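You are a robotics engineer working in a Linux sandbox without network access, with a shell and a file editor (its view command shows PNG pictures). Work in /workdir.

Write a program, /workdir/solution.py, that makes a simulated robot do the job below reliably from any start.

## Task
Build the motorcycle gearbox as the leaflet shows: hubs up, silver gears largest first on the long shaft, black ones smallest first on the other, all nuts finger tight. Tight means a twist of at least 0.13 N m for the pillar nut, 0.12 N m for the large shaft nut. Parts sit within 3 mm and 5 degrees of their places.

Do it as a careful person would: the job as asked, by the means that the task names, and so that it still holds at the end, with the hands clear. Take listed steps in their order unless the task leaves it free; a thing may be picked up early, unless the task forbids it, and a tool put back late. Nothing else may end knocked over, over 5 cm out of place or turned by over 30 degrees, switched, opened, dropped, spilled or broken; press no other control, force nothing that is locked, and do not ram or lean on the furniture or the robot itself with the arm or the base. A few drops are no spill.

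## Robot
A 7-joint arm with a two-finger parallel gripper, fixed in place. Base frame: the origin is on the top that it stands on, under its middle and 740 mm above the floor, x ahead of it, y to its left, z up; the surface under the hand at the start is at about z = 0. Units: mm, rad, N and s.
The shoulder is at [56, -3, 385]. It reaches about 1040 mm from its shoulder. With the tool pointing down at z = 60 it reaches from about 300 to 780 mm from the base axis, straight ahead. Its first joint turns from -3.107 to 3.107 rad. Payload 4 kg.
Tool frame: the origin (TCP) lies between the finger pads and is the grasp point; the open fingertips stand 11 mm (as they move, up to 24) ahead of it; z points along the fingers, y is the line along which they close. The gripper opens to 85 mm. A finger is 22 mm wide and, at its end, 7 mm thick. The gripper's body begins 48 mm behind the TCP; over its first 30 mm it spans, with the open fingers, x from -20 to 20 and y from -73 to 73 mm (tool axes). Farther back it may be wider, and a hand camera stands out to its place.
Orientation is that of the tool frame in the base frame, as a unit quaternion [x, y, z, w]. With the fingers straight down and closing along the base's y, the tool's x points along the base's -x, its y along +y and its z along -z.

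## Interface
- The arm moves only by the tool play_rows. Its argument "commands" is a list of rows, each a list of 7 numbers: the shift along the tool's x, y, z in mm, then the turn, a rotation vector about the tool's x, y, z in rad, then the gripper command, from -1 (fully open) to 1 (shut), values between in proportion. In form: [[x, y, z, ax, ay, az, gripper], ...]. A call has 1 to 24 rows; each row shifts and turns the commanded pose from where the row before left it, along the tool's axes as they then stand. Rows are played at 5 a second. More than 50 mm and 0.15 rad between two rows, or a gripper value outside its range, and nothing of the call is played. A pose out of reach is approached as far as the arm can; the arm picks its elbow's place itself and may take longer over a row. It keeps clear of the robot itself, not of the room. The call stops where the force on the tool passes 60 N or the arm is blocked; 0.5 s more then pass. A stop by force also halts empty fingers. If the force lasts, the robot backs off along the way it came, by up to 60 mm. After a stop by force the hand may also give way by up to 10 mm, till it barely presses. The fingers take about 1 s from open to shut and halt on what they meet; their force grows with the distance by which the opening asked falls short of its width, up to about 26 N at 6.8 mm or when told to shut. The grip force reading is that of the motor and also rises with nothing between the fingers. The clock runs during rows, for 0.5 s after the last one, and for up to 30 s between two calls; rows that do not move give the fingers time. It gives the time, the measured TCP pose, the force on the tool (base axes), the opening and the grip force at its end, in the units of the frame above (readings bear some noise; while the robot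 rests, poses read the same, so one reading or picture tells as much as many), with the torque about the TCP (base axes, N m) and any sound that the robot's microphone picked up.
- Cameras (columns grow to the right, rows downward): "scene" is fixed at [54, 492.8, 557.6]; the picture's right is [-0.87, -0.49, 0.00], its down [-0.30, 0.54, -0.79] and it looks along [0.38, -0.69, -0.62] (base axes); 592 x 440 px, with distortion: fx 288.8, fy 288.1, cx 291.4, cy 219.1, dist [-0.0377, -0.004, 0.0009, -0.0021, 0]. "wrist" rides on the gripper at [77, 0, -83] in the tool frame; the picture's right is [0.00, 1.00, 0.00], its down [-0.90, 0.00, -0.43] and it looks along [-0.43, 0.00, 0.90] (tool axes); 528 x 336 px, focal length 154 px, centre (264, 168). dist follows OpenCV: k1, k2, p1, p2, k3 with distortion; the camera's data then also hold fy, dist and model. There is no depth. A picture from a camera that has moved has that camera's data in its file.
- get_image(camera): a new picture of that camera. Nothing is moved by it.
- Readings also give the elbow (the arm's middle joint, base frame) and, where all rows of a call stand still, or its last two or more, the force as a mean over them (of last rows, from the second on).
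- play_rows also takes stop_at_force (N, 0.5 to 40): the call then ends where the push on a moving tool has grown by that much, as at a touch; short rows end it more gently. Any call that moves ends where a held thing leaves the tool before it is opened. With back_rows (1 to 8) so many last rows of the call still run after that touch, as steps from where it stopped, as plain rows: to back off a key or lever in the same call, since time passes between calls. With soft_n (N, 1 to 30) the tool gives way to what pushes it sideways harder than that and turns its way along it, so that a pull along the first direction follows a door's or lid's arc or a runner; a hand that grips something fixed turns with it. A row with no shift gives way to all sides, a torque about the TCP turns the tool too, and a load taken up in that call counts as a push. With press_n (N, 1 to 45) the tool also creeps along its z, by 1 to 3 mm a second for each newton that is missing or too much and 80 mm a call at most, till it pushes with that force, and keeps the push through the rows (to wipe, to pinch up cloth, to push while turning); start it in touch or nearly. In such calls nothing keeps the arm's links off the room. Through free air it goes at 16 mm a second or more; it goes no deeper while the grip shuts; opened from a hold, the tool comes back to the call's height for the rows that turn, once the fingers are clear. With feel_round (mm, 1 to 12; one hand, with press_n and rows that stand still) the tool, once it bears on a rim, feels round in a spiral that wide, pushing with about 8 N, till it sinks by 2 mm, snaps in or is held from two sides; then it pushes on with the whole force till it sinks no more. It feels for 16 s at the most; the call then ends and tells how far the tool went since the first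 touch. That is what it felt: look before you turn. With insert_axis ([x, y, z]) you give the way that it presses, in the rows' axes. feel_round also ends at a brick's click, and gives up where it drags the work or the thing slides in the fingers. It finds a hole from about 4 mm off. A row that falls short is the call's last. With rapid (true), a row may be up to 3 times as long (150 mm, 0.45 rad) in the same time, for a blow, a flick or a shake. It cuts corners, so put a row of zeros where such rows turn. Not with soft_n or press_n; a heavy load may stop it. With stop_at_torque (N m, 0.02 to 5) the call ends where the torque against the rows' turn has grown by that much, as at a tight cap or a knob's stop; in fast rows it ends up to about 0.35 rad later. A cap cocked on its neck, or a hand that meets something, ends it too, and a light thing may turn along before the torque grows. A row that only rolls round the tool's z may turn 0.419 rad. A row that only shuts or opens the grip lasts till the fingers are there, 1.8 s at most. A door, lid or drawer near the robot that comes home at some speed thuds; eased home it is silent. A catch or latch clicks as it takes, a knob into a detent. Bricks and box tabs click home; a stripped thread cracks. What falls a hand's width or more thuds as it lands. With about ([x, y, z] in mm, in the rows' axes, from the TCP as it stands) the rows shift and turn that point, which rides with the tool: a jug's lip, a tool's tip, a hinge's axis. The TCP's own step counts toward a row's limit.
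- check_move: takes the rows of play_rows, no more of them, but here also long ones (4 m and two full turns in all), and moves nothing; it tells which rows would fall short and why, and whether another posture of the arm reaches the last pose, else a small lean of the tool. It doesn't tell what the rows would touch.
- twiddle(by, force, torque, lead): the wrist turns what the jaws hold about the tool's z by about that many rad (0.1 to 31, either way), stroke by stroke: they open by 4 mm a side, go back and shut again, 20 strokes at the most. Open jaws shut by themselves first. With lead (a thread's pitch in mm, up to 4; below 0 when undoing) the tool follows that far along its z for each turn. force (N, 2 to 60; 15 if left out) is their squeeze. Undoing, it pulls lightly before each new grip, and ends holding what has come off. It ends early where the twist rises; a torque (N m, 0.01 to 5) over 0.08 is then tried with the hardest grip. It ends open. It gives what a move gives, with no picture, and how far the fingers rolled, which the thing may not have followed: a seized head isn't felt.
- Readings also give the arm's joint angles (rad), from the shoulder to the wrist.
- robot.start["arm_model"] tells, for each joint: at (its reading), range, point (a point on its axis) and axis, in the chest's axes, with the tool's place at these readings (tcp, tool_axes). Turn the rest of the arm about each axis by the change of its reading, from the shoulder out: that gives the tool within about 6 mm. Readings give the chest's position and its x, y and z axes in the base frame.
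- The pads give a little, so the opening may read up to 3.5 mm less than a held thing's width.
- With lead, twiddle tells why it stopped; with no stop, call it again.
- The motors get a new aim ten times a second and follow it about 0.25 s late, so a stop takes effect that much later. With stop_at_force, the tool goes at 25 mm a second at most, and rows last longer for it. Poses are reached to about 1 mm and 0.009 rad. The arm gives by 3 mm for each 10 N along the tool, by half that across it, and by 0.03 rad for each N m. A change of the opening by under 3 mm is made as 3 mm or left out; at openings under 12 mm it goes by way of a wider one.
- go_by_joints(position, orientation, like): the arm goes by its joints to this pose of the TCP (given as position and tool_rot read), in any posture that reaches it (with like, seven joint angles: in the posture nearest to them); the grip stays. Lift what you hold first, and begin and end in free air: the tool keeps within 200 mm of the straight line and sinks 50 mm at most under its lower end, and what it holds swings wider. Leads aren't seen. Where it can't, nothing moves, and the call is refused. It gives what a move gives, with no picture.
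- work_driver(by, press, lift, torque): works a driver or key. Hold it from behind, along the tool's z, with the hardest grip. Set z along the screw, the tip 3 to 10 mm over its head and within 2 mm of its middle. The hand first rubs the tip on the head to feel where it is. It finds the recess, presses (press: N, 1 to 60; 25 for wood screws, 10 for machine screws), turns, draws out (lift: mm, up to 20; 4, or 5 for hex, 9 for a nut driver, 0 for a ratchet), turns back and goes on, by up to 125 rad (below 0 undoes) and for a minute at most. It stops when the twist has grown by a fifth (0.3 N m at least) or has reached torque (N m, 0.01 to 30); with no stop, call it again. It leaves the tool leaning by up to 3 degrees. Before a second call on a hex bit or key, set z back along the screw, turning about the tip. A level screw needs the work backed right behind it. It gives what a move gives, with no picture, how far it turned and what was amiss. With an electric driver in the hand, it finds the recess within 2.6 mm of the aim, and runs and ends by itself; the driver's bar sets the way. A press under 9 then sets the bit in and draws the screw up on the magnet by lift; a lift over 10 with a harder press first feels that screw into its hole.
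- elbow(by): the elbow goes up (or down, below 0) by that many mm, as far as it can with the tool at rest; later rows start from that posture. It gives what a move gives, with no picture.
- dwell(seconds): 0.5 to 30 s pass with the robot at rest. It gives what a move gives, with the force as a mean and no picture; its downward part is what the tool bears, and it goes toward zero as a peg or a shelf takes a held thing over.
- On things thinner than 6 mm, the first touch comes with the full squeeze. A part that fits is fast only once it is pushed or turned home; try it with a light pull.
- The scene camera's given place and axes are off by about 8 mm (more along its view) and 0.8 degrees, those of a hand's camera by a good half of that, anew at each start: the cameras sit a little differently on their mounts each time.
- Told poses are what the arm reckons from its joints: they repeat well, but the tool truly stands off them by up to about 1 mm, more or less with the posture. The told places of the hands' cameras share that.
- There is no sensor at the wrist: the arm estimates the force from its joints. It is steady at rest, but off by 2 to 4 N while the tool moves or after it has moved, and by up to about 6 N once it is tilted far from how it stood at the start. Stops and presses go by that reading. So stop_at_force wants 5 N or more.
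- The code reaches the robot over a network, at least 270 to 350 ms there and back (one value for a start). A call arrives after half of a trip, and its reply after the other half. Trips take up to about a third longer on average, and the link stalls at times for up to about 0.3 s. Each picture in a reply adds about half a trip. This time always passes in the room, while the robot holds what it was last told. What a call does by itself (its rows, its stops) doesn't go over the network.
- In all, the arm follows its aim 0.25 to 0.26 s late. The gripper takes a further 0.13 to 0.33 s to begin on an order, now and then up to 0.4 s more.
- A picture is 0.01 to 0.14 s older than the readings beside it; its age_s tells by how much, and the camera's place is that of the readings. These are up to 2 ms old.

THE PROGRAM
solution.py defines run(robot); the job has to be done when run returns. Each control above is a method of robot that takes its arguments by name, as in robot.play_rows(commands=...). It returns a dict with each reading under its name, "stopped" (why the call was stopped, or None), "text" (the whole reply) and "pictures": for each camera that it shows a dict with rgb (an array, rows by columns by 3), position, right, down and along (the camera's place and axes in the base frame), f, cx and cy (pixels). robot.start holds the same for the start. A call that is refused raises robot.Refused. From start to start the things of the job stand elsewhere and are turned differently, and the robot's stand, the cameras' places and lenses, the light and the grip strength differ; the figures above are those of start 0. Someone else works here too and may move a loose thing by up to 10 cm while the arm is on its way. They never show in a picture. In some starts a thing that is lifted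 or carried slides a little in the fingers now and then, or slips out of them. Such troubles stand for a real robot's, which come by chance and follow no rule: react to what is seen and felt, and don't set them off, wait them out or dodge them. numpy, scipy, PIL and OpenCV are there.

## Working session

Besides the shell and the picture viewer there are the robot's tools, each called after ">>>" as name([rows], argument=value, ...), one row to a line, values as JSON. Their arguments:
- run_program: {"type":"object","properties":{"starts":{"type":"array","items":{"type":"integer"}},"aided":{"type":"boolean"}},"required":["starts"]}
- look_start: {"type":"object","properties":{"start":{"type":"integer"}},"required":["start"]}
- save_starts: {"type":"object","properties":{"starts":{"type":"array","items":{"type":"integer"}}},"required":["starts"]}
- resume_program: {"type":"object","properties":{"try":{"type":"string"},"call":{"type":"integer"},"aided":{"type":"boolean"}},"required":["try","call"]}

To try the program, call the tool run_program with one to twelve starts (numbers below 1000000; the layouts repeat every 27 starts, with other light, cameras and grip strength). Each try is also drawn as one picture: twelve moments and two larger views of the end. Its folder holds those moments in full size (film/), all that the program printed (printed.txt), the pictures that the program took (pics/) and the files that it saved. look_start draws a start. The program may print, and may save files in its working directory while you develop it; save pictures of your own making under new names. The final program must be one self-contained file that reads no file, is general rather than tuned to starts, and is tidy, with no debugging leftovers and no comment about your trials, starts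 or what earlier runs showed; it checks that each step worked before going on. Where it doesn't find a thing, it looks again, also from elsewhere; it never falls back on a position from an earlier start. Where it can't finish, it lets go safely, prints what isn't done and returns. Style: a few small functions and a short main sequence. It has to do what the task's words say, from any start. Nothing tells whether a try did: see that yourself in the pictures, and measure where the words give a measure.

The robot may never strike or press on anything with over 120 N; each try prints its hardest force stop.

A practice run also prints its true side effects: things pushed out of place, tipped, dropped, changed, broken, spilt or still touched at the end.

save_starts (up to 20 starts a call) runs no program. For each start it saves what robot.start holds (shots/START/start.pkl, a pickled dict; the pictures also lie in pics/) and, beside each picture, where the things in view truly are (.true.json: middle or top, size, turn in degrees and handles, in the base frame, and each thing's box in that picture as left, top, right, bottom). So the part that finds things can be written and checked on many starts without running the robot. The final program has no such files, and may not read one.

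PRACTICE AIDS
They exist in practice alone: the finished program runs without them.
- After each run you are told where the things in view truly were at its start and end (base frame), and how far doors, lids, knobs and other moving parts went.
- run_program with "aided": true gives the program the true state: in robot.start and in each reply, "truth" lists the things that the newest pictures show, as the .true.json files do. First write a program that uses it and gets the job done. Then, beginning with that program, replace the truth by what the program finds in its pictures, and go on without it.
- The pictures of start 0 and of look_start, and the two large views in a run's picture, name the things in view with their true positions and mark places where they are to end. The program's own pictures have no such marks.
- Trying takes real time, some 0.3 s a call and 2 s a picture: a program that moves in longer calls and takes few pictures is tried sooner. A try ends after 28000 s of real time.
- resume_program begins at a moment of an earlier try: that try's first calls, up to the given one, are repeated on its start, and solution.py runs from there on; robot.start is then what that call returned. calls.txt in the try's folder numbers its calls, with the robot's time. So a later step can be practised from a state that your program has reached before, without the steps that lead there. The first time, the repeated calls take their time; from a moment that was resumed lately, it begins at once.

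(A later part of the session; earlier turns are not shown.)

```bash
cd /workdir; cat src/a_arm.py src/b_view.py
```

```text
from collections import namedtuple
from contextlib import suppress
from itertools import product

import cv2
import numpy as np
from scipy import ndimage
from scipy.optimize import least_squares, linear_sum_assignment
from scipy.spatial.transform import Rotation

UP = np.array([0., 0., 1.])


class Trouble(Exception):
    """A setback that is worth another try."""


class Stuck(Exception):
    """The job can't go on."""


# ---------------------------------------------------------------- the arm

SHOULDER = np.array([60., 0., 385.])
UPPER_ARM, FOREARM, HAND = 420.8, 314.4, 309.6
SPAN = (248., 728.)         # usable distances from shoulder to wrist
JOINT_LIMITS = np.array([3., 2., 1., 2.6, 2.8, 1.95, 2.9])
TIP = 24.                   # nearly shut fingertips stand this far ahead of the TCP
CAMERA = np.array([77., 0., -83.])


def turn(axes, *angles):
    """Rotation matrices from intrinsic Euler angles, which may be arrays."""
    angles = np.stack(np.broadcast_arrays(*angles), -1)
    matrices = Rotation.from_euler(axes, angles.reshape(-1, len(axes))).as_matrix()
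    return matrices.reshape(angles.shape[:-1] + (3, 3))


def level(heading):
    return np.stack([np.cos(heading), np.sin(heading), np.zeros_like(heading)], -1)


def tool_axes(heading, lean):
    """The tool pointing down with its camera toward `heading`, and leaning that way by `lean`."""
    return turn('ZXY', heading, np.pi, lean)


def apart(a, b):
    """Distance on the level."""
    return np.linalg.norm(a[..., :2] - b[..., :2], axis=-1)


def azimuth(point):
    return np.arctan2(point[..., 1] - SHOULDER[1], point[..., 0] - SHOULDER[0])


def between(a, b):
    """The angle between two headings."""
    return abs((a - b + np.pi) % (2 * np.pi) - np.pi)


def posture(p, R):
    """Elbow-up joint angles for tool poses, and the reach to spare (mm, below 0: none)."""
    wrist = p - HAND * R[..., 2] - SHOULDER
    span = np.linalg.norm(wrist, axis=-1)
    bend = np.arccos((np.clip(span, *SPAN) ** 2 - UPPER_ARM ** 2 - FOREARM ** 2) / (2 * UPPER_ARM * FOREARM))
    swing = azimuth(wrist + SHOULDER)
    pitch = np.arccos(wrist[..., 2] / span) - np.arctan2(FOREARM * np.sin(bend), UPPER_ARM + FOREARM * np.cos(bend))
    M = turn('ZY', swing, pitch + bend).swapaxes(-1, -2) @ R * [-1, -1, 1]
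    side = np.where(M[..., 0, 2] < 0, -1, 1)
    q5 = -np.arctan2(side * M[..., 1, 2], side * M[..., 0, 2])
    q6 = side * np.arccos(np.clip(M[..., 2, 2], -1, 1))
    q7 = -np.arctan2(side * M[..., 2, 1], -side * M[..., 2, 0])
    spare = np.min([span - SPAN[0], SPAN[1] - span, 100 * (1.95 - abs(q6)), 100 * (2.9 - abs(q7))], 0)
    return np.stack([swing, pitch, 0 * swing, bend, q5, q6, q7], -1), spare


def pose_at(q):
    """Tool position, tool axes and elbow for joint angles."""
    upper = turn('ZYZ', q[..., 0], q[..., 1], -q[..., 2])
    fore = upper @ turn('YZ', q[..., 3], -q[..., 4])
    R = fore @ turn('YZ', q[..., 5], np.pi - q[..., 6])
    elbow = SHOULDER + UPPER_ARM * upper[..., 2]
    return elbow + FOREARM * fore[..., 2] + HAND * R[..., 2], R, elbow


class Arm:
    """The robot's controls in the base frame. Keeps the commanded pose (p, R), which rows start from."""

    def __init__(self, robot):
        self.robot, self.now, self.opening = robot, robot.start, 85.
        self.p, self.R = self.measured()

    def measured(self):
        return np.array(self.now['position']), Rotation.from_quat(self.now['tool_rot']).as_matrix()

    def width(self):
        return self.now['gripper_width']

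    def arrived(self, p, R):
        """Note where a call meant to end; False if it ended elsewhere."""
        miss = np.inf if self.now['stopped'] else np.linalg.norm(self.measured()[0] - p)
        self.p, self.R = (p, R) if miss < 3 else self.measured()
        return miss < 6

    def play(self, rows, **options):
        self.now = self.robot.play_rows(commands=[[*map(float, row), 1 - self.opening / 42.5] for row in rows], **options)

    def follow(self, poses, **options):
        """Play one row to each of the poses."""
        poses = list(poses)
        rows = [[*R.T @ (next_p - p), *Rotation.from_matrix(R.T @ next_R).as_rotvec()]
                for (p, R), (next_p, next_R) in zip([(self.p, self.R)] + poses, poses[:24])]
        self.play(rows, **options)
        return self.arrived(*poses[len(rows) - 1]) and (len(poses) <= 24 or self.follow(poses[24:], **options))

    def line(self, goal, **options):
        """Move straight, without turning."""
        count = int(np.linalg.norm(goal - self.p) / 40) + 1
        return self.follow([(p, self.R) for p in np.linspace(self.p, goal, count + 1)[1:]], **options)

    def twist(self, centre, angle, **options):
        """Turn about the upright through `centre`; the angle really made."""
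        p, R = self.p, self.R
        turns = turn('Z', np.linspace(0, angle, int(abs(angle) / .14) + 2)[1:])
        self.follow([(centre + Z @ (p - centre), Z @ R) for Z in turns], **options)
        return angle / 2 + Rotation.from_matrix(self.R @ (turn('Z', angle / 2) @ R).T).as_rotvec()[2]

    def feel(self, reach):
        """Press down lightly and feel round for the hole."""
        self.play(np.zeros((2, 6)), press_n=8, feel_round=reach, insert_axis=(-self.R[2]).tolist())
        self.p, self.R = self.measured()

    def jaws(self, opening):
        self.opening = min(float(opening), 85.)
        self.follow([(self.p, self.R)])

    def swing(self, q):
        """Go to these joint angles; by rows where the robot refuses to go by its joints."""
        p, R, _ = pose_at(q)
        try:
            self.now = self.robot.go_by_joints(position=p.tolist(), like=q.tolist(),
                                               orientation=Rotation.from_matrix(R).as_quat().tolist())
            return self.arrived(p, R)
        except self.robot.Refused:
            p, R, _ = pose_at(np.linspace(posture(self.p, self.R)[0], q, 400))
            turns = Rotation.from_matrix(R[:-1].swapaxes(1, 2) @ R[1:]).magnitude()
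            rows = np.maximum(np.linalg.norm(np.diff(p, axis=0), axis=1) / 40, turns / .12).cumsum()
            return self.follow((p[i], R[i]) for i in np.r_[np.searchsorted(rows, np.arange(1, rows[-1])), -1])

# ---------------------------------------------------------------- pictures

class View:
    """A picture of the hand camera, sorted into bench and things.
    `mount` corrects the camera's place by a shift (mm) and a turn (mrad) in its own axes."""

    def __init__(self, picture, mount):
        self.f = picture['f']
        self.K = np.array([[self.f, 0, picture['cx'] - .5], [0, self.f, picture['cy'] - .5], [0, 0, 1]])
        axes = np.array([picture['right'], picture['down'], picture['along']]).T
        self.origin = picture['position'] + axes @ mount[:3]
        self.axes = axes @ Rotation.from_rotvec(mount[3:] / 1000).as_matrix()
        self.rgb = picture['rgb'].astype('f4')
        log = np.log(cv2.GaussianBlur(self.rgb, (0, 0), .7) + 4)
        tint = log[..., 1:2] - log[..., ::2]
        green = np.median(tint[(tint > .05).all(-1)], 0)
        for _ in range(3):
            green = np.median(tint[np.linalg.norm(tint - green, axis=-1) < .1], 0)
        self.tint, self.light = tint - green, np.log(self.rgb.mean(-1) + 4)
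        self.bench = np.linalg.norm(self.tint, axis=-1) < .11
        for _ in range(2):
            weight = self.bench.astype('f4') + 1e-4
            self.tone = self.light - cv2.GaussianBlur(self.light * weight, (0, 0), 12) / cv2.GaussianBlur(weight, (0, 0), 12)
            self.bench &= self.tone > -.5
        self.red = (self.tint[..., 0] < -.45) & (self.tint[..., 1] < 0)
        self.blue = (self.tint[..., 0] > .1) & (self.tint[..., 1] < -.3)
        self.wood = ndimage.binary_opening((self.tint[..., 0] < -.42) & (self.tint[..., 1] > .12), np.ones((7, 7)))
        rows, columns = np.indices(self.bench.shape)
        self.fingers = (rows > 178) & (abs(columns - self.K[0, 2]) < rows - 125)

    def project(self, points):
        pixels = (points - self.origin) @ self.axes @ self.K.T
        return pixels[..., :2] / pixels[..., 2:]

    def sample(self, image, points):
        pixels = self.project(points)
        return ndimage.map_coordinates(image, [pixels[..., 1], pixels[..., 0]], order=int(image.dtype != bool))

    def ground(self, pixels, z=0.):
        """Where the rays through these pixels meet the level z."""
        rays = (pixels - self.K[:2, 2]) / self.K.diagonal()[:2] @ self.axes[:, :2].T + self.axes[:, 2]
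        return self.origin + rays * (z - self.origin[2]) / np.minimum(rays[..., 2:], -1e-3)

    def flatten(self, image, z, corner, cell, shape):
        """The image as it falls on the level z; rows run along x, columns along y."""
        grid = np.c_[[0, cell, 0], [cell, 0, 0], np.r_[corner, z] - self.origin]
        return cv2.warpPerspective(image, self.K @ self.axes.T @ grid, shape[::-1],
                                   flags=cv2.INTER_LINEAR | cv2.WARP_INVERSE_MAP)

    def within(self, reach):
        """The pixels that meet the bench's level this near to the camera."""
        return np.linalg.norm(self.ground(np.dstack(np.indices(self.bench.shape)[::-1])) - self.origin, axis=-1) < reach
```

```bash
cd /workdir; cat src/f_job.py
```

```text
# ---------------------------------------------------------------- the job

# A part goes on the post `along` the base's middle line. Its foot meets the post at the height `entry`
# and ends at `seat`; a nut is screwed for the last `thread` mm of the way.
Step = namedtuple('Step', 'kind along seat entry thread pitch', defaults=(0, 0))
LONG, SHORT, PILLARS = 21, -21, (70, -70)
STEPS = [*(step for silver, black, seat in zip(SILVER_GEARS, BLACK_GEARS, (23, 41, 59, 77))
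           for step in (Step(silver, LONG, seat, 139), Step(black, SHORT, seat, 116))),
         *(Step(SLEEVE, along, 20, 122.5) for along in PILLARS),
         Step(BRIDGE, 0, 96, 122.5), Step(BEARING, LONG, 100, 139), Step(BEARING, SHORT, 100, 116),
         *(Step(PILLAR_NUT, along, 108, 122.5, 7, 1.25) for along in PILLARS),
         Step(SPROCKET, LONG, 109, 139), Step(SHAFT_NUT, LONG, 125, 139, 8, 1.5)]
BASE = np.array(slab((-117, -55), (117, 55), 6, 3) + slab((-97, -47), (97, 47), 22, 5)
                + column(LONG, 0, 20, 139, 7) + column(SHORT, 0, 20, 116, 7)
                + column(PILLARS[0], 0, 20, 122.5, 5) + column(PILLARS[1], 0, 20, 122.5, 5))
OVER = 165.     # a foot at this height passes over the posts
TOUCH = 7       # N
TIGHT = .22     # N m: what the nuts need, and the error of the reading
LEANS = np.radians([0, 8, -8, 15, -15, 22, -22, 30, -30, 38, -38, 45, 52, 58])

# How the tool is to stand, the least room that leaves, and how far it takes the part (a height, or a stroke's angle).
Way = namedtuple('Way', 'worth gap heading lean extent', defaults=(0,))


def headings(kind, yaw):
    """The headings at which the jaws close on a part properly."""
    return yaw + np.radians({BRIDGE: [0, 180], LYING: [0, 180], ENDWAYS: [90, 270]}.get(kind, range(0, 360, 15)))


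def grip_pose(kind, foot, heading, lean):
    """Where the tool grips a part: the lowest corner of the fingertips at the kind's floor, and near its axis."""
    R, edge = tool_axes(heading, lean), -7 * np.clip(lean / .26, -1, 1)
    point = foot + (kind.floor + (11 - abs(edge)) * abs(np.sin(lean))) * UP
    if kind is LYING:
        point = point - 12 * np.sign(lean) * level(heading)
    return point - R @ [edge, 0, tip_ahead(kind.width)], R


def held_as(kind, lean):
    """A gripped part's foot in the tool frame, and the lean at which the part is upright."""
    p, R = grip_pose(kind, np.zeros(3), 0., lean)
    if kind is LYING:
        return ([38 * np.sign(lean), 0, 9.5] - p) @ R, lean - np.copysign(np.pi / 2, lean)
    return -p @ R, lean


class Planner(Scout):
    """Chooses how the tool stands for each part of the job."""

    def __init__(self, robot):
        super().__init__(robot, [step.kind for step in STEPS])
        self.middle = self.yaw = None

    def prepare(self):
        self.jaws(30)
        self.line(np.r_[self.p[:2], max(self.p[2], 340)])
        self.middle, self.yaw = self.study()
        self.fixed = np.vstack([STAND, np.c_[self.middle + BASE[:, :3] @ turn('Z', self.yaw).T, BASE[:, 3]]])
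        self.take_stock()

    def post(self, step, height):
        return self.middle + step.along * level(self.yaw) + height * UP

    def way_to_take(self, kind, foot, heading, lean, balls):
        p, R = grip_pose(kind, foot, heading, lean)
        stops = [p, p - 45 * R[:, 2], p - 90 * R[:, 2], p + 40 * UP, p + 80 * UP]
        gap = self.gaps(balls, hand_boxes(kind.width, kind.width + 12), stops, R).min()
        return Way(min(gap, 12) - between(heading, azimuth(foot)), gap, heading, lean)

    def way_to_fit(self, step, hold, heading, lean, balls):
        """The extent is the lowest height to which the hand can bring the part's foot."""
        R, rest = tool_axes(heading, lean), step.seat + step.thread
        drops = np.array([0] if step.thread else [38, 30, 24, 18, 14, 10, 6, 3, 0])
        heights = np.r_[OVER, step.entry, rest + drops[drops <= max(step.entry - 14 - rest, 10)]]
        stops = [self.post(step, height) - R @ hold for height in heights]
        gaps = np.minimum.accumulate(self.gaps(balls, hand_boxes(step.kind.width + 3, step.kind.width + 10), stops, R))
        last = np.flatnonzero(gaps >= min(gaps[2], 2))[-1]
        worth = min(gaps[last], 6) - (heights[last] - rest) / 5 - between(heading, azimuth(stops[0]))
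        return Way(worth, gaps[last], heading, lean, heights[last])

    def plan(self, step, spot):
        """The ways to take the part and to fit it, at one lean: with room, little lean and little drop."""
        balls, plans = self.obstacles(but=spot), []
        there, here = (balls[apart(balls, place) < 450] for place in (spot.foot, self.middle))
        for lean in LEANS[abs(LEANS) > .45] if spot.kind is LYING else LEANS:
            hold, upright = held_as(spot.kind, lean)
            cost = 2 * max(abs(lean), abs(upright))
            if not plans or max(plans)[0] < 2 - cost:
                take = max(self.way_to_take(spot.kind, spot.foot, h, lean, there) for h in headings(spot.kind, spot.yaw))
                fit = max(self.way_to_fit(step, hold, h, upright, here) for h in headings(step.kind, self.yaw))
                drop = fit.extent - step.seat - step.thread
                plans.append((min(take.gap / 2 - .5, fit.gap, 2) - cost - drop / 20, take, fit))
        return max(plans)[1:]

    def plan_shift(self, spot):
        """How to grip an awkwardly placed part, and the pose that sets it down on a free place in easy reach."""
        balls = self.obstacles(but=spot)
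        kind, take = max(((kind, self.way_to_take(kind, spot.foot, heading, lean, balls))
                          for kind in ((LYING, ENDWAYS) if spot.kind is LYING else (spot.kind,))
                          for heading, lean in product(headings(kind, spot.yaw), LEANS)),
                         key=lambda pair: min(pair[1].gap, 10) - abs(pair[1].lean))
        free = np.minimum(self.space.CELL * ndimage.distance_transform_edt(~self.space.under(balls)), self.space.inland - 40)
        place = self.space.best(np.minimum(free, 110) - abs(apart(self.space.places, SHOULDER) - 520) / 4)
        put = max(self.way_to_take(kind, place, heading, take.lean, balls) for heading in headings(SLEEVE, 0))
        if min(take.gap, put.gap) < -12:
            raise Trouble(f'the {kind.name} is out of reach')
        return kind, take, grip_pose(kind, place, put.heading, put.lean)

    def way_to_screw(self, step):
        """The longest stroke, at the least lean, that the arm can make round the nut."""
        balls, boxes, ways = self.obstacles(), hand_boxes(step.kind.width + 3, step.kind.width + 12), []
        balls = balls[apart(balls, self.middle) < 450]
        for stroke, lean, heading in product(np.radians([180, 120, 60]), LEANS[:9], headings(step.kind, 0)):
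            bound = 3 + stroke / 2 - 5 * abs(lean)
            if not ways or max(ways).worth < bound:
                p, R = map(np.array, zip(*(grip_pose(step.kind, self.post(step, step.seat), h, lean)
                                           for h in heading - np.linspace(0, stroke, 7))))
                q, spare = posture(p, R)
                if spare.min() > 0 and abs(np.diff(q, axis=0)).max() < 1:
                    gap = self.gaps(balls, boxes, np.vstack([p, p + 45 * UP]), np.vstack([R, R])).min()
                    ways.append(Way(bound + min(gap - 2, 0) + min(spare.min() / 40 - 1, 0), gap, heading, lean, stroke))
        if not ways:
            raise Stuck(f'the {step.kind.name} is out of reach')
        return max(ways)


class Fitter(Planner):
    """Takes the parts and fits them."""
    taken_at = None

    def holds(self, kind):
        return -4 < self.width() - kind.width < 6

    def take(self, spot, kind, way):
        """Hover for a last look, grip the part and lift it."""
        foot, heading = spot.foot, way.heading
        self.jaws(kind.width + 12)
        p, R = grip_pose(kind, foot, heading, way.lean)
        self.travel(p - 90 * R[:, 2], R)
        self.look()
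        if spot.family not in (ROUND, SLEEVE):
            heading = min(headings(kind, spot.yaw), key=lambda h: between(h, way.heading))
        if spot not in self.candidates() or apart(spot.foot, foot) > 10 or between(heading, way.heading) > .13:
            raise Trouble(f'the {kind.name} is no longer where it was')
        if self.way_to_take(kind, spot.foot, heading, way.lean, self.obstacles(but=spot)).gap < min(way.gap - 4, 0):
            raise Trouble(f'something is in the way of the {kind.name}')
        p, R = grip_pose(kind, spot.foot, heading, way.lean)
        self.follow([(p - back * R[:, 2], R) for back in (70, 40)])
        self.line(p, stop_at_force=TOUCH)
        if np.linalg.norm(self.p - p) > 3.5:
            raise Trouble(f'the fingers met something on their way to the {kind.name}')
        self.jaws(0)
        if not self.holds(kind):
            raise Trouble(f'the fingers missed the {kind.name}')
        points = (spot.balls()[:, :3] - p) @ R
        self.load, self.taken_at = [(points.min(0), points.max(0), 0)], (self.p, self.R)
        self.space.solid[:, self.space.under(spot.balls())] = False
        self.spots.remove(spot)
        if not (self.line(self.p + 80 * UP) and self.holds(kind)):
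            raise Trouble(f'the {kind.name} did not come up')

    def lower(self, step, hold, way):
        """Bring the held part over its post and down along it, feeling for the way."""
        def height():
            return (self.p + self.R @ hold)[2]
        R = tool_axes(way.heading, way.lean)
        self.travel(self.post(step, OVER) - R @ hold, R)
        goal = way.extent - 3 * (way.extent == step.seat + step.thread)
        for reach in 4, 7, 7, None:
            self.line(self.p + (goal - height()) * UP, stop_at_force=TOUCH)
            if not self.holds(step.kind):
                raise Trouble(f'the {step.kind.name} slipped from the fingers')
            if height() < way.extent + 2 or not reach:
                break
            if height() > step.entry - 4 or not step.kind.teeth:
                self.feel(reach)
            else:  # tooth on tooth
                self.line(self.p - 2 * UP)
                for angle in .26, -.52, .26:
                    self.twist(self.post(step, 0), angle)
        if height() > step.entry - 4:
            raise Trouble(f'the {step.kind.name} does not go on')

    def press_home(self, step, way):
        """Straddle the post and press on the part just let go, to feel that it is on its seat."""
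        kind = step.kind
        opening = 14 if kind is SLEEVE else 20 if kind.width < 30 else 24
        p, R = grip_pose(kind, self.post(step, step.seat + kind.height - kind.floor), way.heading, way.lean)
        if kind.width < opening + 4 or self.gaps(self.fixed, hand_boxes(opening, opening)[1:], [p], R)[0] < 1:
            return
        for force in 12, 25:
            self.line(np.r_[self.p[:2], max(self.p[2] + kind.height - kind.floor, p[2]) + 8])
            self.jaws(opening)
            self.line(np.r_[self.p[:2], p[2] - 10], stop_at_force=force)
            if self.p[2] < p[2] - 6:
                raise Trouble(f'the {kind.name} is not on its post')
            if self.p[2] < p[2] + 3:
                return
        raise Stuck(f'the {kind.name} does not go down to its seat')

    def torque(self, centre):
        """The torque on the tool about the upright through `centre`."""
        return self.now['moment'][2] + np.cross(self.p - centre, self.now['force'])[2] / 1000

    def stroke(self, kind, centre, angle):
        """Grip the nut, turn it and let go: the angle made, and the torque that it bore at the end."""
        idle = self.torque(centre)
        self.jaws(0)
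        if not self.holds(kind):
            raise Trouble(f'the {kind.name} is not on its post')
        made = self.twist(centre, -angle, stop_at_torque=.25)
        for _ in range(15 if self.now['stopped'] else 0):
            made += self.twist(centre, -.04)
            if self.torque(centre) - idle > TIGHT + .08:
                break
        borne = self.torque(centre)
        self.jaws(kind.width + 12)
        return -made, borne - self.torque(centre)

    def screw(self, step):
        """Turn the nut down its thread, stroke by stroke, until it is tight."""
        centre, way, turns = self.post(step, step.seat), self.way_to_screw(step), 0
        p, R = grip_pose(step.kind, centre, way.heading, way.lean)
        self.persist(self.travel, p + 45 * UP, R)
        self.line(p, stop_at_force=TOUCH)
        for _ in range(int(2 * np.pi * (step.thread / step.pitch + 5) / way.extent)):
            angle, torque = self.stroke(step.kind, centre, way.extent)
            turns += angle / (2 * np.pi)
            if torque > TIGHT and turns > step.thread / step.pitch - 2:
                return
            self.follow((centre + Z @ (p - centre), Z @ R) for Z in turn('Z', np.linspace(-angle, 0, int(angle / .13) + 2)[1:]))
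        raise Stuck(f'the {step.kind.name} does not get tight')

    def let_go(self):
        self.load = []
        self.jaws(max(self.width() + 10, 29))

    def set_down(self, p, R):
        self.travel(p + 80 * UP, R)
        self.line(p - 3 * UP, stop_at_force=TOUCH)
        self.let_go()

    def rise(self, height):
        if self.p[2] < height - 3:
            self.line(np.r_[self.p[:2], height])

    def withdraw(self):
        """Put back what the hand still holds, and rise clear of the work."""
        if self.load and self.width() > 10:
            self.rise(OVER + 70)
            self.set_down(*self.taken_at)
        if not self.opening:
            self.let_go()
        self.rise(OVER + 30)

    def fit(self, step):
        spot = self.find()
        take, way = self.plan(step, spot)
        if min(take.gap, way.gap) < -12:
            kind, take, pose = self.plan_shift(spot)
            self.take(spot, kind, take)
            self.set_down(*pose)
            raise Trouble(f'there is no room to fit the {kind.name}')
        self.take(spot, spot.kind, take)
        self.lower(step, held_as(spot.kind, take.lean)[0], way)
        self.let_go()
        if step.thread:
            self.screw(step)
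        else:
            self.press_home(step, way)
        self.fixed = np.vstack([self.fixed, step.kind.balls(self.post(step, step.seat), self.yaw)])
        self.wanted.pop(0)

    def persist(self, action, *arguments):
        """Do something, beginning anew from above after each setback."""
        for _ in range(8):
            try:
                self.withdraw()
                return action(*arguments)
            except Trouble as trouble:
                reason = str(trouble)
        raise Stuck(reason)


def run(robot):
    fitter = Fitter(robot)
    try:
        fitter.persist(fitter.prepare)
        for step in STEPS:
            fitter.persist(fitter.fit, step)
        print('The gearbox is built.')
    except (Stuck, robot.Refused) as reason:
        print(f'Stopped: {reason}. Not done:', ', '.join(kind.name for kind in fitter.wanted))
    with suppress(Stuck, robot.Refused):
        fitter.persist(fitter.rise, 280)
```

```bash
cd /workdir; cat src/c_parts.py
```

```text
# ---------------------------------------------------------------- the parts

def circle(count):
    return level(np.linspace(0, 2 * np.pi, count, endpoint=False))


def stack(*discs):
    return [(0, 0, z, radius) for z, radius in discs]


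class Kind:
    """A part. Its shape is the hull of level discs (x, y, z, radius); it is gripped across `width`,
    with the fingertips no lower than `floor`."""

    def __init__(self, name, discs, colour, width, floor, teeth=0):
        self.name, self.discs, self.colour = name, np.array(discs, float), colour
        self.width, self.floor, self.teeth = width, floor, teeth
        self.radius = np.max(np.hypot(*self.discs[:, :2].T) + self.discs[:, 3])
        self.height = self.discs[:, 2].max()
        points = self.discs[:, None, :3] + self.discs[:, None, 3:] * np.vstack([COMPASS, COMPASS[::2] / 2])
        self.points = points.reshape(-1, 3)[np.unique(points.reshape(-1, 3) // 4, axis=0, return_index=True)[1]]

    def balls(self, foot, yaw):
        return np.c_[foot + self.points @ turn('Z', yaw).T, np.full(len(self.points), .5)]


def gear(name, teeth, colour, shadow):
    hub = min(13, teeth - 3)
    return Kind(name, stack((-shadow, teeth + 1), (10, teeth + 1), (18, hub)), colour, 2 * hub, 10.8, teeth)


COMPASS = circle(24)
# Colours: brightness, green over red, green over blue, all set against the bench; then the edge's blur (px).
SILVER, STEEL, BLACK = (.68, -.2, -.14, -.1), (.15, -.21, -.14, .1), (-.58, -.19, -.12, -.45)
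BRASS, RED, BLUE, POLISHED = (.38, -.34, .25, 1.2), (.47, -.48, -.09, .3), (.3, .22, -.62, .5), (.9, -.19, -.14, -.6)
SILVER_GEARS = [gear(f'{size} silver gear', teeth, SILVER, -1)
                for size, teeth in (('largest', 30), ('large', 26), ('small', 22), ('smallest', 18))]
BLACK_GEARS = [gear(f'{size} black gear', teeth, BLACK, teeth / 8)
               for size, teeth in (('smallest', 12), ('small', 16), ('large', 20), ('largest', 24))]
SPROCKET = Kind('front sprocket', stack((0, 29.5), (4.5, 29.5), (16, 13)), STEEL, 26, 9, 14)
BEARING = Kind('shaft bearing', stack((3.5, 16), (9, 16)), RED, 32, 2)
PILLAR_NUT = Kind('pillar nut', stack((-2, 10), (11, 9)), BRASS, 17, 3)
SHAFT_NUT = Kind('large shaft nut', stack((-2.5, 13), (11, 12)), BLACK, 22, 3)
BRIDGE = Kind('bearing bridge', [(x, 0, z, np.interp(abs(x), [21, 70], [22.5, 14])) for x in range(-70, 71, 7) for z in (0, 12)],
              BLUE, 45, 2.5)
SLEEVE = Kind('pillar sleeve', stack(*((z, 9.5) for z in np.linspace(0, 76, 9))), POLISHED, 19, 52)
LYING = Kind('pillar sleeve', [(x, 9.5 * y, 9.5 + 9.5 * z, 0) for x in np.linspace(-38, 38, 9) for y, z, _ in circle(12)],
             POLISHED, 19, 2)
ENDWAYS = Kind('pillar sleeve', LYING.discs, POLISHED, 76, 7)     # a lying sleeve, gripped by its ends
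ROUND = [*SILVER_GEARS, *BLACK_GEARS, SPROCKET, BEARING, PILLAR_NUT, SHAFT_NUT]


def fit_outline(view, pixels, kind):
    """Lay a kind's shape over a patch of pixels: its foot, its yaw, and how far size and shape are off (px)."""
    support = (view.ground(cv2.convexHull(pixels)[:, 0]) @ COMPASS.T).max(0)
    foot, yaw = 2 * support @ COMPASS / len(COMPASS), np.angle(support @ (COMPASS @ [1, 1j, 0]) ** 2) / 2
    scale = view.origin[2] / (view.origin[2] - kind.discs[:, 2:3])
    for _ in range(4):
        arms = kind.discs[:, :2] @ level(yaw + np.array([0, np.pi / 2]))
        reach = (view.origin + (foot + arms - view.origin) * scale) @ COMPASS.T + kind.discs[:, 3:] * scale
        outer, misses = reach.argmax(0), support - reach.max(0)
        slopes = scale[outer] * np.c_[COMPASS[:, :2], np.cross(arms[outer], COMPASS)[:, 2], np.ones(len(COMPASS))]
        step = np.linalg.lstsq(slopes, misses, rcond=None)[0]
        foot, yaw = foot + [*step[:2], 0], yaw + step[2]
    pixel = np.linalg.norm(foot - view.origin) / view.f
    return foot, yaw, step[3] / pixel, np.std(misses - slopes @ step) / pixel


def toothing(view, foot, kind):
    """How plainly the rim shows just this kind's number of teeth."""
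    rim = foot + 7 * UP + np.array([(kind.radius - inset) * circle(128) for inset in (0, 1, 2)])
    power = abs(np.fft.rfft(view.sample(view.light, rim).mean(0))) ** 2
    return np.clip(np.sqrt(power[kind.teeth] / (np.delete(power, kind.teeth)[8:33].mean() + 1e-6)) - 2, 0, 4)


def patches(view, mask):
    """The pixels (column, row) of each patch of the mask that is wholly in view."""
    inside = ndimage.binary_erosion(view.within(750))
    labels, _ = ndimage.label(mask, np.ones((3, 3)))
    for label, box in enumerate(ndimage.find_objects(labels), 1):
        pixels = np.argwhere(labels[box] == label) + [box[0].start, box[1].start]
        if len(pixels) > 15 and inside[tuple(pixels.T)].all():
            yield pixels[:, ::-1].astype('i4')


def guess_patch(view, pixels, kinds, slack):
    """What a patch could be, by colour, size, shape and teeth: {kind: (score, foot, yaw)}."""
    tone, tint = view.tone[pixels[:, 1], pixels[:, 0]], view.tint[pixels[:, 1], pixels[:, 0]]
    colour = np.array([np.percentile(tone, 85), max(np.percentile(tint[:, 0], 10), -.5), np.median(tint[:, 1])])
    guesses = {}
    for kind in kinds:
        score = 14 - np.sum(((colour - kind.colour[:3]) / [.27, .08, .08] / slack) ** 2)
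        if score > 0:
            foot, yaw, size, shape = fit_outline(view, pixels, kind)
            score -= (((size - kind.colour[3]) / .55) ** 2 + (shape / .5) ** 2) / slack ** 2
        if score > 0:
            guesses[kind] = score + (2 * toothing(view, foot, kind) if kind.teeth else 0), foot, yaw
    return guesses


def outlined_parts(view):
    plain = ~view.bench & ~ndimage.binary_dilation(ndimage.binary_opening(view.blue) | view.wood, iterations=2)
    bright = ndimage.binary_opening(plain & (view.tone > .1) & (view.tint[..., 0] > -.33) & (view.tint[..., 1] < 0))
    return [guess_patch(view, pixels, kinds, slack)
            for mask, kinds, slack in ((plain, ROUND, 1), (view.blue, [BRIDGE], 2), (bright, [LYING], 2))
            for pixels in patches(view, mask)]


def standing_sleeves(view):
    """A standing sleeve mirrors the bench: all that shows is the ring of its top, round a dark bore."""
    cell = max(view.origin[2] - SLEEVE.height, 150) / 280
    corner = view.origin[:2] - 250 * cell
    clear = ndimage.binary_erosion(view.within(600) & ~view.fingers, iterations=6).astype('u1')
    light, clear = (view.flatten(image, SLEEVE.height, corner, cell, (501, 501)) for image in (view.light, clear))
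    light, bore = (cv2.GaussianBlur(light, (0, 0), blur / cell) for blur in (.8, 1.7))
    ring, outside = (np.array([cv2.warpAffine(light, np.c_[np.eye(2), way[:2] * radius / cell], light.shape)
                               for way in circle(12)]) for radius in (7.7, 12.5))
    rim = (ring - outside).mean(0)
    match = np.minimum(np.sort(ring, 0)[1] - bore, 3 * rim) * clear
    window = np.argwhere(np.ones((2 * int(3 / cell) + 1,) * 2)) - int(3 / cell)
    for peak in np.argwhere((match > .3) & (match == ndimage.maximum_filter(match, int(20 / cell)))):
        near = np.clip(peak + window, 0, 500)
        weights = np.maximum(rim[tuple(near.T)] - .8 * rim[tuple(near.T)].max(), 0)
        foot = np.r_[corner + cell * weights @ near / weights.sum(), 0]
        green = view.sample(view.bench, foot + SLEEVE.height * UP + 16 * COMPASS).mean()
        yield {SLEEVE: (min(15 * match[tuple(peak)], 12) * np.clip(2 * green - .4, .1, 1), foot, 0.)}


Sighting = namedtuple('Sighting', 'origin axes guesses')


class Spot:
    """A place on the bench where something has been seen, and what it may be."""

    def __init__(self, family):
        self.family, self.scores, self.sightings = family, {}, []
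        self.kind = self.foot = self.yaw = None

    def add(self, view, guesses):
        trust = .1 if SLEEVE in guesses and not self.sightings else 1
        self.sightings.append(Sighting(view.origin, view.axes, guesses))
        for kind, (score, foot, _) in guesses.items():
            nearness = 300 / max(np.linalg.norm(foot - view.origin), 200)
            self.scores[kind] = self.scores.get(kind, 0) + trust * score * nearness ** 2
        self.settle(max(self.scores, key=self.scores.get))

    def settle(self, kind):
        """Take it for this kind, and place it by the latest sighting from close above, else by the best."""
        origins, feet, yaws = map(np.array, zip(*((origin, *guesses[kind][1:])
                                                  for origin, _, guesses in self.sightings[::-1] if kind in guesses)))
        best = (np.maximum(origins[:, 2], 290) + 3 * np.maximum(apart(feet, origins) - .7 * origins[:, 2], 0)).argmin()
        if kind is SLEEVE:  # it may stand on something flat
            rays = feet + kind.height * UP - origins
            tries = [feet + rays * rise / rays[:, 2:] for rise in (0, 6, 12)]
            feet = min(tries, key=lambda hits: abs(hits - np.median(hits, 0)).mean() + hits[0, 2] / 50)
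        self.kind, self.foot, self.yaw = kind, feet[best], yaws[best]

    def balls(self):
        return self.kind.balls(self.foot, self.yaw)

    def seen_in(self, view):
        return self.sightings[-1].origin is view.origin

    def doubt(self, factor):
        self.scores = {kind: factor * score for kind, score in self.scores.items()}

    def check(self, view):
        """Doubt the spot if a picture that should show it doesn't; False if it shows bare bench there."""
        probes = self.foot + self.kind.height * UP + np.vstack([r * circle(8) for r in np.linspace(3, .8 * self.kind.radius, 4)])
        ray = probes.mean(0) - view.origin
        if self.seen_in(view) or ray @ view.axes[:, 2] < 50 or np.linalg.norm(ray) > 600:
            return True
        if view.sample(~view.fingers, probes).all() and ray[2] < -.8 * max(np.linalg.norm(ray), 120):
            self.doubt(1 - .3 * min(300 / np.linalg.norm(ray), 1) ** 2)
        return not view.sample(view.bench, probes).all()


def track(spots, view):
    """The spots, brought up to date with a picture."""
    for guesses in filter(None, (*outlined_parts(view), *standing_sleeves(view))):
        kind = max(guesses, key=lambda kind: guesses[kind][0])
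        family, foot = ROUND if kind in ROUND else kind, guesses[kind][1]
        behind = view.ground(view.project(foot + kind.height * UP), 14)
        if kind in (SLEEVE, LYING) and any(spot.family is ROUND and len(spot.sightings) > 2 and apart(spot.foot, behind) < 12
                                           for spot in spots):
            continue
        if kind is not LYING or not view.sample(view.fingers, foot[None]):
            same = [spot for spot in spots if spot.family is family and apart(spot.foot, foot) < 15]
            spots = spots + [Spot(family)] * (not same)
            (same or spots)[-1].add(view, guesses)
    return [spot for spot in spots if spot.check(view)]


def identify(spots, wanted):
    """Share the spots out among the wanted kinds; None where no spot fits."""
    forms = [[LYING if kind is SLEEVE and spot.family is LYING else kind for spot in spots] for kind in wanted]
    scores = np.array([[spot.scores.get(form, 0) for form, spot in zip(row, spots)] + [3.5] * len(wanted) for row in forms])
    found = [None] * len(wanted)
    for row, column in zip(*linear_sum_assignment(np.log(scores + 1), maximize=True)) if wanted else ():
        if column < len(spots):
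            found[row] = spots[column]
            found[row].settle(forms[row][column])
    return found


def mount_error(spots):
    """The further correction of the hand camera's mount that makes all sightings of each part agree best."""
    sightings = [(index, origin, axes, (guesses[spot.kind][1] + 6 * UP - origin) @ axes) for index, spot in enumerate(spots)
                 for origin, axes, guesses in spot.sightings if spot.kind in guesses and spot.kind in ROUND]
    if not sightings:
        raise Trouble('no parts are in sight')
    part, origins, axes, rays = map(np.array, zip(*sightings))
    weights = 1 / (.3 + (np.linalg.norm(rays, axis=1, keepdims=True) / 400) ** 2)
    share = np.equal.outer(part, part) * weights.T ** 2

    def misses(error):
        starts = origins + axes @ error[:3]
        ways = np.einsum('nij,nj->ni', axes, Rotation.from_rotvec(error[3:] / 1000).apply(rays))
        hits = (starts + ways * (6 - starts[:, 2:]) / ways[:, 2:])[:, :2]
        return np.r_[(weights * (hits - share @ hits / share.sum(1, keepdims=True))).ravel(), error / 10]
    return least_squares(misses, np.zeros(6), loss='soft_l1', f_scale=.7).x


def locate_base(views, rough):
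    """The middle of the red plate and the heading from there to the long shaft; None if it isn't there."""
    corner, red, bench = rough[:2] - 200, 1e-6, 1e-6
    for view in views:
        weight = (300 / np.linalg.norm(view.origin - rough)) ** 4 * view.within(650)
        reds, greens = ([view.flatten((mask * weight).astype('f4'), z, corner, 1, (400, 400)) for z in (0, 6)]
                        for mask in (view.red, view.bench))
        red, bench = red + np.minimum(*reds), bench + np.maximum(*greens)
    labels, count = ndimage.label(ndimage.binary_opening(bench < red + .02, iterations=3))
    if not count:
        return None
    plate = labels == 1 + np.argmax(ndimage.sum(red, labels, np.arange(count) + 1))
    middle, sides, angle = cv2.minAreaRect(np.argwhere(plate).astype('i4'))

    def read(image, pose, offsets):
        places = pose[0] + 1j * pose[1] + offsets * np.exp(1j * pose[2])
        return ndimage.map_coordinates(image, [places.real, places.imag], order=1)

    edges = np.r_[np.linspace(-110, 110, 45) + 55j, 117 + 1j * np.linspace(-50, 50, 21)]
    outward = np.where(edges.real < 117, 1j, 1)
    edges, outward = np.r_[edges, -edges], np.r_[outward, -outward]
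    share = ndimage.gaussian_filter(bench / (red + bench), 1.5)
    fit = least_squares(lambda pose: read(share, pose, edges + pose[3] * outward) - .5,
                        [*middle, np.radians(angle + 90 * (sides[1] > sides[0])), 1],
                        x_scale=[1, 1, .01, 1], loss='soft_l1', f_scale=.1)
    if np.median(abs(fit.fun)) > .2 or abs(fit.x[3]) > 3 or read(red, fit.x, edges - 4 * outward).mean() < .05:
        return None
    flanks = (np.arange(25, 55) + np.array([[44j], [-44j]])).ravel()  # the casting is wider by the long shaft
    return np.r_[corner + fit.x[:2], 0], fit.x[2] + np.pi * (read(red, fit.x, flanks).sum() > read(red, fit.x, -flanks).sum())
```

```bash
cd /workdir; cat src/d_space.py src/e_worker.py; cat tmp/dbg.py; cat tmp/build.sh; cat tmp/ed.py
```

```text
# ---------------------------------------------------------------- keeping clear

def tip_ahead(opening):
    return np.interp(opening, [26, 45, 62, 85], [TIP, 21.8, 18.3, 11])


def hand_boxes(shut, wide):
    """The hand, with the jaws anywhere between two openings, as rounded boxes (low, high, radius; mirrored in y)."""
    tip, inner, outer = tip_ahead(shut), shut / 2, wide / 2
    return [((-11, inner, tip - 38), (11, outer + 7, tip), 0),
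            ((-16, inner + 2, -80), (16, min(outer + 29, 71), tip - 40), 3),
            ((-18, -40, -80), (18, 40, -50), 2),
            ((-14, -14, -325), (14, 14, -105), 32),
            ((-57, -20, -120), (-33, 20, -80), 4),
            ((66, -15, -115), (100, 15, -80), 6),
            ((35, -46, -162), (80, 46, -140), 6)]


def clearance(balls, boxes, p, R, elbow):
    """For each pose, the least gap from the hand and forearm to the bench and the balls (x, y, z, radius)."""
    spread = np.linalg.norm(p - p.mean(0), axis=1).max()
    balls = balls[np.linalg.norm(balls[:, :3] - p.mean(0), axis=1) < spread + 500]
    gaps = []
    for p, R, elbow in zip(p, R, elbow):
        local = (balls[:, :3] - p) @ R
        wrist, fore = np.array([0, 0, -HAND]), (elbow - p) @ R + [0, 0, HAND]
        along = np.clip((local - wrist) @ fore / FOREARM ** 2, 0, 1)
        beside = np.linalg.norm(local - wrist - along[:, None] * fore, axis=1) - balls[:, 3] - 55
        gap = np.min(beside[balls[:, 2] < 300], initial=99)
        local[:, 1] = abs(local[:, 1])
        near = (abs(local[:, 0]) < 170) & (local[:, 1] < 130) & (local[:, 2] < 130)
        local, radii = local[near], balls[near, 3]
        for index, (low, high, radius) in enumerate(boxes):
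            outside = np.maximum(low - local, local - high)
            distance = np.linalg.norm(np.maximum(outside, 0), axis=1) + np.minimum(outside.max(1), 0)
            gap = np.min(distance - radii - radius, initial=gap)
            if index:
                gap = min(gap, p[2] + np.minimum(R[2] * low, R[2] * high).sum() - radius)
        gaps.append(gap)
    return np.array(gaps)


def column(x, y, low, top, radius):
    """An upright post as a row of balls."""
    return [(x, y, z, radius) for z in np.linspace(low, top - .7 * radius, int(1.5 * (top - low) / radius))]


def slab(low, high, top, radius):
    """A level plate between two corners as a layer of balls."""
    xs, ys = (np.linspace(a + radius, b - radius, int((b - a) / (radius + 3))) for a, b in zip(low, high))
    return [(x, y, top - radius, radius) for x in xs for y in ys]


STAND = np.array(column(-55, 165, 100, 1000, 35) + column(60, 0, 100, 440, 55) + slab((-87, -130), (122, 215), 100, 10)
                 + [(x, y, 30, 30) for x, y, _ in 95 * COMPASS])


class Space:
    """The room over the bench: a cell counts as solid until the bench has been seen through it."""
    CELL, CORNER, SHAPE = 8., np.array([-700., -1000.]), (226, 251)
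    LEVELS = np.arange(4., 280., CELL)

    def __init__(self):
        self.solid = np.ones((len(self.LEVELS), *self.SHAPE), bool)
        self.places = self.CORNER + self.CELL * np.dstack(np.indices(self.SHAPE))
        self.green, self.red, self.inland = np.zeros((3, *self.SHAPE))
        self.seen_from = np.full(self.SHAPE, np.inf)
        self.walls = np.zeros((0, 3))

    def carve(self, view):
        def flat(mask, z=0.):
            return view.flatten(mask.astype('u1'), z, self.CORNER, self.CELL, self.SHAPE) > 0
        seen, away = flat(view.within(800) & ~view.fingers), apart(self.places, view.origin)
        self.green += seen * np.where(flat(view.bench), 1, -1) / (away + 100)
        self.red += flat(view.red & view.within(650))
        self.seen_from[seen] = np.minimum(self.seen_from, away)[seen]
        through = ndimage.binary_erosion(view.bench & view.within(900), np.ones((5, 5)))
        for solid, z in zip(self.solid, self.LEVELS[self.LEVELS < view.origin[2] - 30]):
            solid &= ~flat(through, z)
        self.outline(np.argwhere(ndimage.binary_opening(self.green > 0, iterations=4)))

    def outline(self, cells):
        """How far each place lies inside the bench's outline; a wall may stand at each edge far from the robot."""
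        if len(cells):
            hull = cv2.convexHull(cells.astype('i4'))[:, 0]
            inside = cv2.fillConvexPoly(np.zeros(self.SHAPE, 'u1'), hull[:, ::-1].copy(), 1)
            self.inland = self.CELL * ndimage.distance_transform_edt(inside)
            outward = (np.roll(hull, -1, 0) - hull)[:, ::-1] * [1, -1]
            outward = outward / np.linalg.norm(outward, axis=1, keepdims=True)
            reach = np.sum(outward * (self.CORNER + self.CELL * hull - SHOULDER[:2]), 1)
            self.walls = np.c_[outward, reach][reach > 430]

    def wall_gaps(self, p, R):
        points = np.array([p, p + R @ CAMERA, p - HAND * R[..., 2]])[..., :2] - SHOULDER[:2]
        return np.min(np.min(self.walls[:, 2] - points @ self.walls[:, :2].T, -1, initial=999) - [[55], [35], [55]], 0)

    def under(self, balls):
        """The places under and just round these balls."""
        mask = np.zeros(self.SHAPE, 'u1')
        for row, place, size in np.unique(np.round(np.c_[balls[:, :2] - self.CORNER, balls[:, 3] + 15] / self.CELL), axis=0):
            cv2.circle(mask, (int(place), int(row)), int(size), 1, -1)
        return mask > 0

    def clutter(self, known):
        """The surface of whatever else stands on the bench, overhanging by 45 degrees at most, as balls."""
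        solid = self.solid & ~self.under(known)
        solid[0] &= self.inland > 40
        solid &= self.inland > 0
        for below, layer in zip(solid, solid[1:]):
            layer &= ndimage.maximum_filter(below, 3)
        height, row, place = np.nonzero(solid & ~ndimage.binary_erosion(solid))
        return np.c_[self.places[row, place], self.LEVELS[height], np.full(len(height), 3.)]

    def next_look(self, near, height, allowed):
        """The middle of a stretch of bench not yet seen well from this height, or None."""
        away = apart(self.places, SHOULDER)
        unseen = (self.inland > 60) & (self.seen_from > height / 2) & (away > 130) & (away < 1000)
        allowed = allowed & (self.inland > 120) & (away > 260) & (away < 900) & (abs(azimuth(self.places)) < 2.1)
        gain = ndimage.gaussian_filter(unseen * 1., height / 38) * allowed
        return self.best(gain / (400 + apart(self.places, near))) if gain.max() > .12 else None

    def reddest(self):
        return self.best(ndimage.gaussian_filter(np.minimum(self.red, 8) * (self.red > 2) * (self.inland > 60), 10))

    def best(self, worth):
        return np.r_[self.places.reshape(-1, 2)[worth.argmax()], 0]


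# ---------------------------------------------------------------- looking and getting about

class Scout(Arm):
    """The arm with its hand camera and what it has found out about the bench."""

    def __init__(self, robot, wanted):
        super().__init__(robot)
        self.wanted = wanted        # the kinds still to be fitted, the next one first
        self.fixed = STAND          # balls of all that stays where it is
        self.load = []              # the box round what the hand holds
        self.pictures, self.mount = [], np.zeros(6)
        self.space, self.spots = Space(), []

    def parts(self):
        return identify(self.spots, self.wanted)

    def candidates(self):
        """The spots taken for the next kind."""
        return [spot for kind, spot in zip(self.wanted, self.parts()) if spot and kind is self.wanted[0]]

    def obstacles(self, but=None):
        parts = [spot for spot in self.parts() if spot]
        clutter = self.space.clutter(np.vstack([self.fixed, *(spot.balls() for spot in parts)]))
        return np.vstack([self.fixed, clutter, *(spot.balls() for spot in parts if spot is not but)])

    def gaps(self, balls, boxes, p, R):
        """For each pose, the least of what the arm has to spare in reach and in room (mm)."""
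        p, R = np.array(p), np.broadcast_to(R, (len(p), 3, 3))
        q, spare = posture(p, R)
        gaps = np.minimum(self.space.wall_gaps(p, R), np.where(spare < 0, spare - 50, spare + 2))
        able = spare >= 0
        if able.any():
            gaps[able] = np.minimum(gaps[able], clearance(balls, boxes, *pose_at(q[able])))
        return gaps

    def routes(self, p, R):
        """Ways to a pose as lists of joint angles: straight, then higher and nearer to the robot."""
        start, goal = posture(self.p, self.R)[0], posture(p, R)[0]
        yield [start, goal]
        for reach, rise in product((1000, 560, 430), (0, 40, 90, 150, 220)):
            height, vias = min(max(self.p[2], p[2]) + rise, 380), []
            for end, axes in (self.p, self.R), (p, R):
                via = SHOULDER + (end - SHOULDER) * min(1, reach / apart(end, SHOULDER))
                via[2] = max(end[2], height)
                if np.linalg.norm(via - end) > 20:
                    vias.append(np.clip(posture(via, axes)[0], -JOINT_LIMITS, JOINT_LIMITS))
            yield [start, *vias, goal]

    def travel(self, p, R):
        """Go to a pose by the first route that is clear, else by the clearest."""
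        balls, boxes, rated = self.obstacles(), hand_boxes(0, self.opening) + self.load, []
        for stops in self.routes(p, R):
            path = pose_at(np.vstack([np.linspace(a, b, 16) for a, b in zip(stops, stops[1:])]))
            gaps = np.minimum(clearance(balls, boxes, *path), self.space.wall_gaps(*path[:2]))
            lack = np.maximum(min(25, gaps[0] - 4, gaps[-1] - 4) - gaps, 0)
            rated.append((np.sum(lack ** 2), len(rated), stops))
            if not lack.any():
                break
        stops = min(rated)[2]
        for a, b in zip(stops, stops[1:]):
            if not all(self.swing(q) for q in np.linspace(a, b, int(abs(a[0] - b[0])) + 2)[1:]):
                raise Trouble('a move was cut short')

    def take_in(self, picture):
        view = View(picture, self.mount)
        self.space.carve(view)
        self.spots = track(self.spots, view)
        return view

    def look(self):
        self.pictures.append(self.robot.get_image(camera='wrist')['pictures']['wrist'])
        return self.take_in(self.pictures[-1])

    def look_at(self, target, nearest, swivel=0.):
        """Take a picture from as straight above and as near as can be; None if there is no such pose."""
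        swivels, lean, distance = (values.ravel() for values in np.meshgrid(
            np.radians(np.arange(-150, 181, 30)), np.radians([-30, -20, -10, 0, 15, 30, 45, 60]),
            nearest + np.array([0, 40, 90, 150, 230])))
        R = tool_axes(azimuth(target) + swivel + swivels, lean)
        aside = np.clip(lean, -.14, .26)
        p = target - np.einsum('nij,nj->ni', R, CAMERA + distance[:, None] * turn('Y', -aside)[..., 2])
        q, spare = posture(p, R)
        awkward = 2 * abs(q[:, 4]) + 20 * np.maximum(q[:, 0] - 1.4, 0) + 20 * np.maximum(-q[:, 1], 0)
        cost = 10 * abs(lean) + 30 * abs(lean - aside) + 3 * abs(swivels) + distance / 20 + awkward
        balls, boxes = self.obstacles(), hand_boxes(0, self.opening)
        for i in np.argsort(cost):
            if spare[i] > 0 and self.gaps(balls, boxes, p[i:i + 1], R[i])[0] > 15:
                self.travel(p[i], R[i])
                return self.look()
        return None

    def sweep(self, height, swivel=0., enough=lambda: False):
        """Look over the bench, beginning near the hand."""
        allowed = True
        self.space.seen_from[:] = np.inf
        while not enough() and (place := self.space.next_look(self.p, height, allowed)) is not None:
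            allowed = allowed & (apart(self.space.places, place) > 100)
            self.look_at(place, height, swivel)

    def calibrate(self):
        """Correct the camera's mount, and go through all pictures again."""
        self.mount = self.mount + mount_error(filter(None, self.parts()))
        self.space, self.spots = Space(), []
        for picture in self.pictures:
            self.take_in(picture)

    def confirm(self, spot, swivel):
        """Take a close look at a spot; whether it shows."""
        view = self.look_at(spot.foot, 170 + spot.kind.radius + spot.kind.height, swivel)
        if not (view and spot.seen_in(view)):
            spot.doubt(.5)
        return view and spot.seen_in(view)

    def study(self):
        """Map the bench and the parts; the middle of the gearbox's base and its heading."""
        self.look()
        self.sweep(420)
        rough = self.space.reddest()
        for offset, swivel, distance in ((-100j, -1.6, 330), (0, -1.6, 280), (70, 0, 300), (-70, 0, 330),
                                         (0, 1.6, 280), (100j, 1.6, 330)):
            self.look_at(rough + abs(offset) * level(azimuth(rough) + np.angle(offset)), distance, swivel)
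        self.calibrate()
        base = locate_base((View(picture, self.mount) for picture in self.pictures), rough)
        if not base:
            raise Trouble('the base is not in sight')
        return base

    def take_stock(self):
        """Look for missing parts and check the doubtful ones, so that none is in the way unawares."""
        for swivel in 0, 1.2, -1.2:
            self.sweep(320, swivel, lambda: all(self.parts()))
            for spot in filter(None, self.parts()):
                if spot.scores[spot.kind] < 15:
                    self.confirm(spot, swivel)

    def find(self):
        """The spot of the next part, fresh from a close look."""
        for swivel in 0, 0, 1.2, -1.2, .6, -.6:
            self.sweep(320, swivel, self.candidates)
            spot = max(self.candidates(), key=lambda spot: (spot.kind.height, spot.scores[spot.kind]), default=None)
            if not spot:
                break
            if self.confirm(spot, swivel) and spot in self.candidates():
                return spot
        raise Trouble(f'the {self.wanted[0].name} is not in sight')


# ======== practice wrapper
import time, pickle, traceback, functools
np.set_printoptions(precision=1, suppress=True, linewidth=220)
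_L = {'f': None, 'n': 0, 'd': 0, 'pics': 0}
def _log(*a):
    if _L['f'] is None: _L['f'] = open('log.txt', 'w')
    print(' ' * _L['d'], *a, file=_L['f'], flush=True)
def _s(x):
    if isinstance(x, Step): return f'{x.kind.name}@{x.along}'
    if isinstance(x, Kind): return x.name
    if isinstance(x, Spot): return f'<{x.kind.name} {x.foot} y{np.degrees(x.yaw):.0f} s{x.scores[x.kind]:.0f} n{len(x.sightings)}>'
    if isinstance(x, Way): return f'(gap {x.gap:.1f} h{np.degrees(x.heading):.0f} l{np.degrees(x.lean):.0f} z{x.extent:.1f})'
    if isinstance(x, (tuple, list)): return ' '.join(map(_s, x))
    if isinstance(x, np.ndarray): return str(x) if x.ndim == 1 else f'h{np.degrees(np.arctan2(x[0,1],-x[1,1])):.0f}l{np.degrees(np.arcsin(x[2,0])):.0f}'
    if isinstance(x, float): return f'{x:.2f}'
    if isinstance(x, View) or callable(x): return ''
    return str(x)
def _wrap(cls, name, result=False):
    f = getattr(cls, name)
    @functools.wraps(f)
    def g(self, *a, **k):
        if not result: _log(f'{name} {_s(a)} [call {_L["n"]} t={self.now["clock"]:.0f} pic {_L["pics"]}]')
        _L['d'] += 1
        try: r = f(self, *a, **k)
        except Trouble as e:
            if not hasattr(e, 'told'): e.told = 1; _log('TROUBLE', e)
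            raise
        finally: _L['d'] -= 1
        if result: _log(f'{name} -> {_s(r)}')
        if name == 'fit': _log('DONE', _s(a), [(t['centre'], t.get('tilt')) for t in self.now.get('truth', []) if t['name'].endswith(a[0].kind.name)])
        if name == 'prepare': _log('PARTS', self.middle, np.degrees(self.yaw), self.mount, _s(self.parts()))
        return r
    setattr(cls, name, g)
for _n in 'prepare fit take lower press_home screw withdraw set_down look_at travel'.split():
    if hasattr(Fitter, _n): _wrap(Fitter, _n)
for _n in 'find plan plan_shift way_to_screw torque stroke'.split(): _wrap(Fitter, _n, True)
class _Robot:
    def __init__(s, r): s.r, s.start, s.Refused = r, r.start, r.Refused
    def __getattr__(s, name):
        def call(**k):
            try: o = getattr(s.r, name)(**k)
            except s.r.Refused as e: _log('refused', name, str(e)[:100]); raise
            _L['n'] += 1
            if name == 'get_image': _L['pics'] += 1; s.pics.append(o['pictures']['wrist']); return o
            std = ('clock', 'position', 'tool_rot', 'force', 'moment', 'gripper_width', 'grip_force', 'joint angles', 'elbow', 'joints allow', 'chest', 'stops so', 'mean force', 'truth')
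            extra = ' '.join(l for l in o['text'].split('\n') if not l.startswith(std))[:230]
            opts = {a: b for a, b in k.items() if a in ('stop_at_force', 'stop_at_torque', 'feel_round')}
            if name != 'go_by_joints' or o['stopped'] or extra or np.linalg.norm(o['force']) > 10:
                _log(f'. {_L["n"]} {len(k.get("commands", []))}r {opts or ""} p={np.array(o["position"])} F={np.array(o["force"])} Mz={o["moment"][2]} w={o["gripper_width"]} q3={o["joint angles"][2]:.1f} {extra}')
            return o
        return call
_run = run
def run(robot):
    r = _Robot(robot); r.pics = []
    try: _run(r)
    except Exception: _log('CRASH', traceback.format_exc()); print('CRASH', traceback.format_exc()[-400:])
    finally:
        pickle.dump(r.pics, open('pics.pkl', 'wb')); _log('END cpu', time.process_time())
#!/bin/bash
cd /workdir; cat src/[a-f]_*.py > tmp/core.py
if [ "$1" = final ]; then cp tmp/core.py solution.py; else cat tmp/core.py tmp/dbg.py $1 > solution.py; fi
python -m py_compile solution.py && wc -l solution.py
def sub(f,pairs):
    f='/workdir/src/'+f; s=open(f).read()
    for a,b in pairs:
        if isinstance(a,tuple): i=s.index(a[0]); a=s[i:s.index(a[1],i) if a[1] else None]
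        assert a in s,a
        s=s.replace(a,b)
    open(f,'w').write(s)
```

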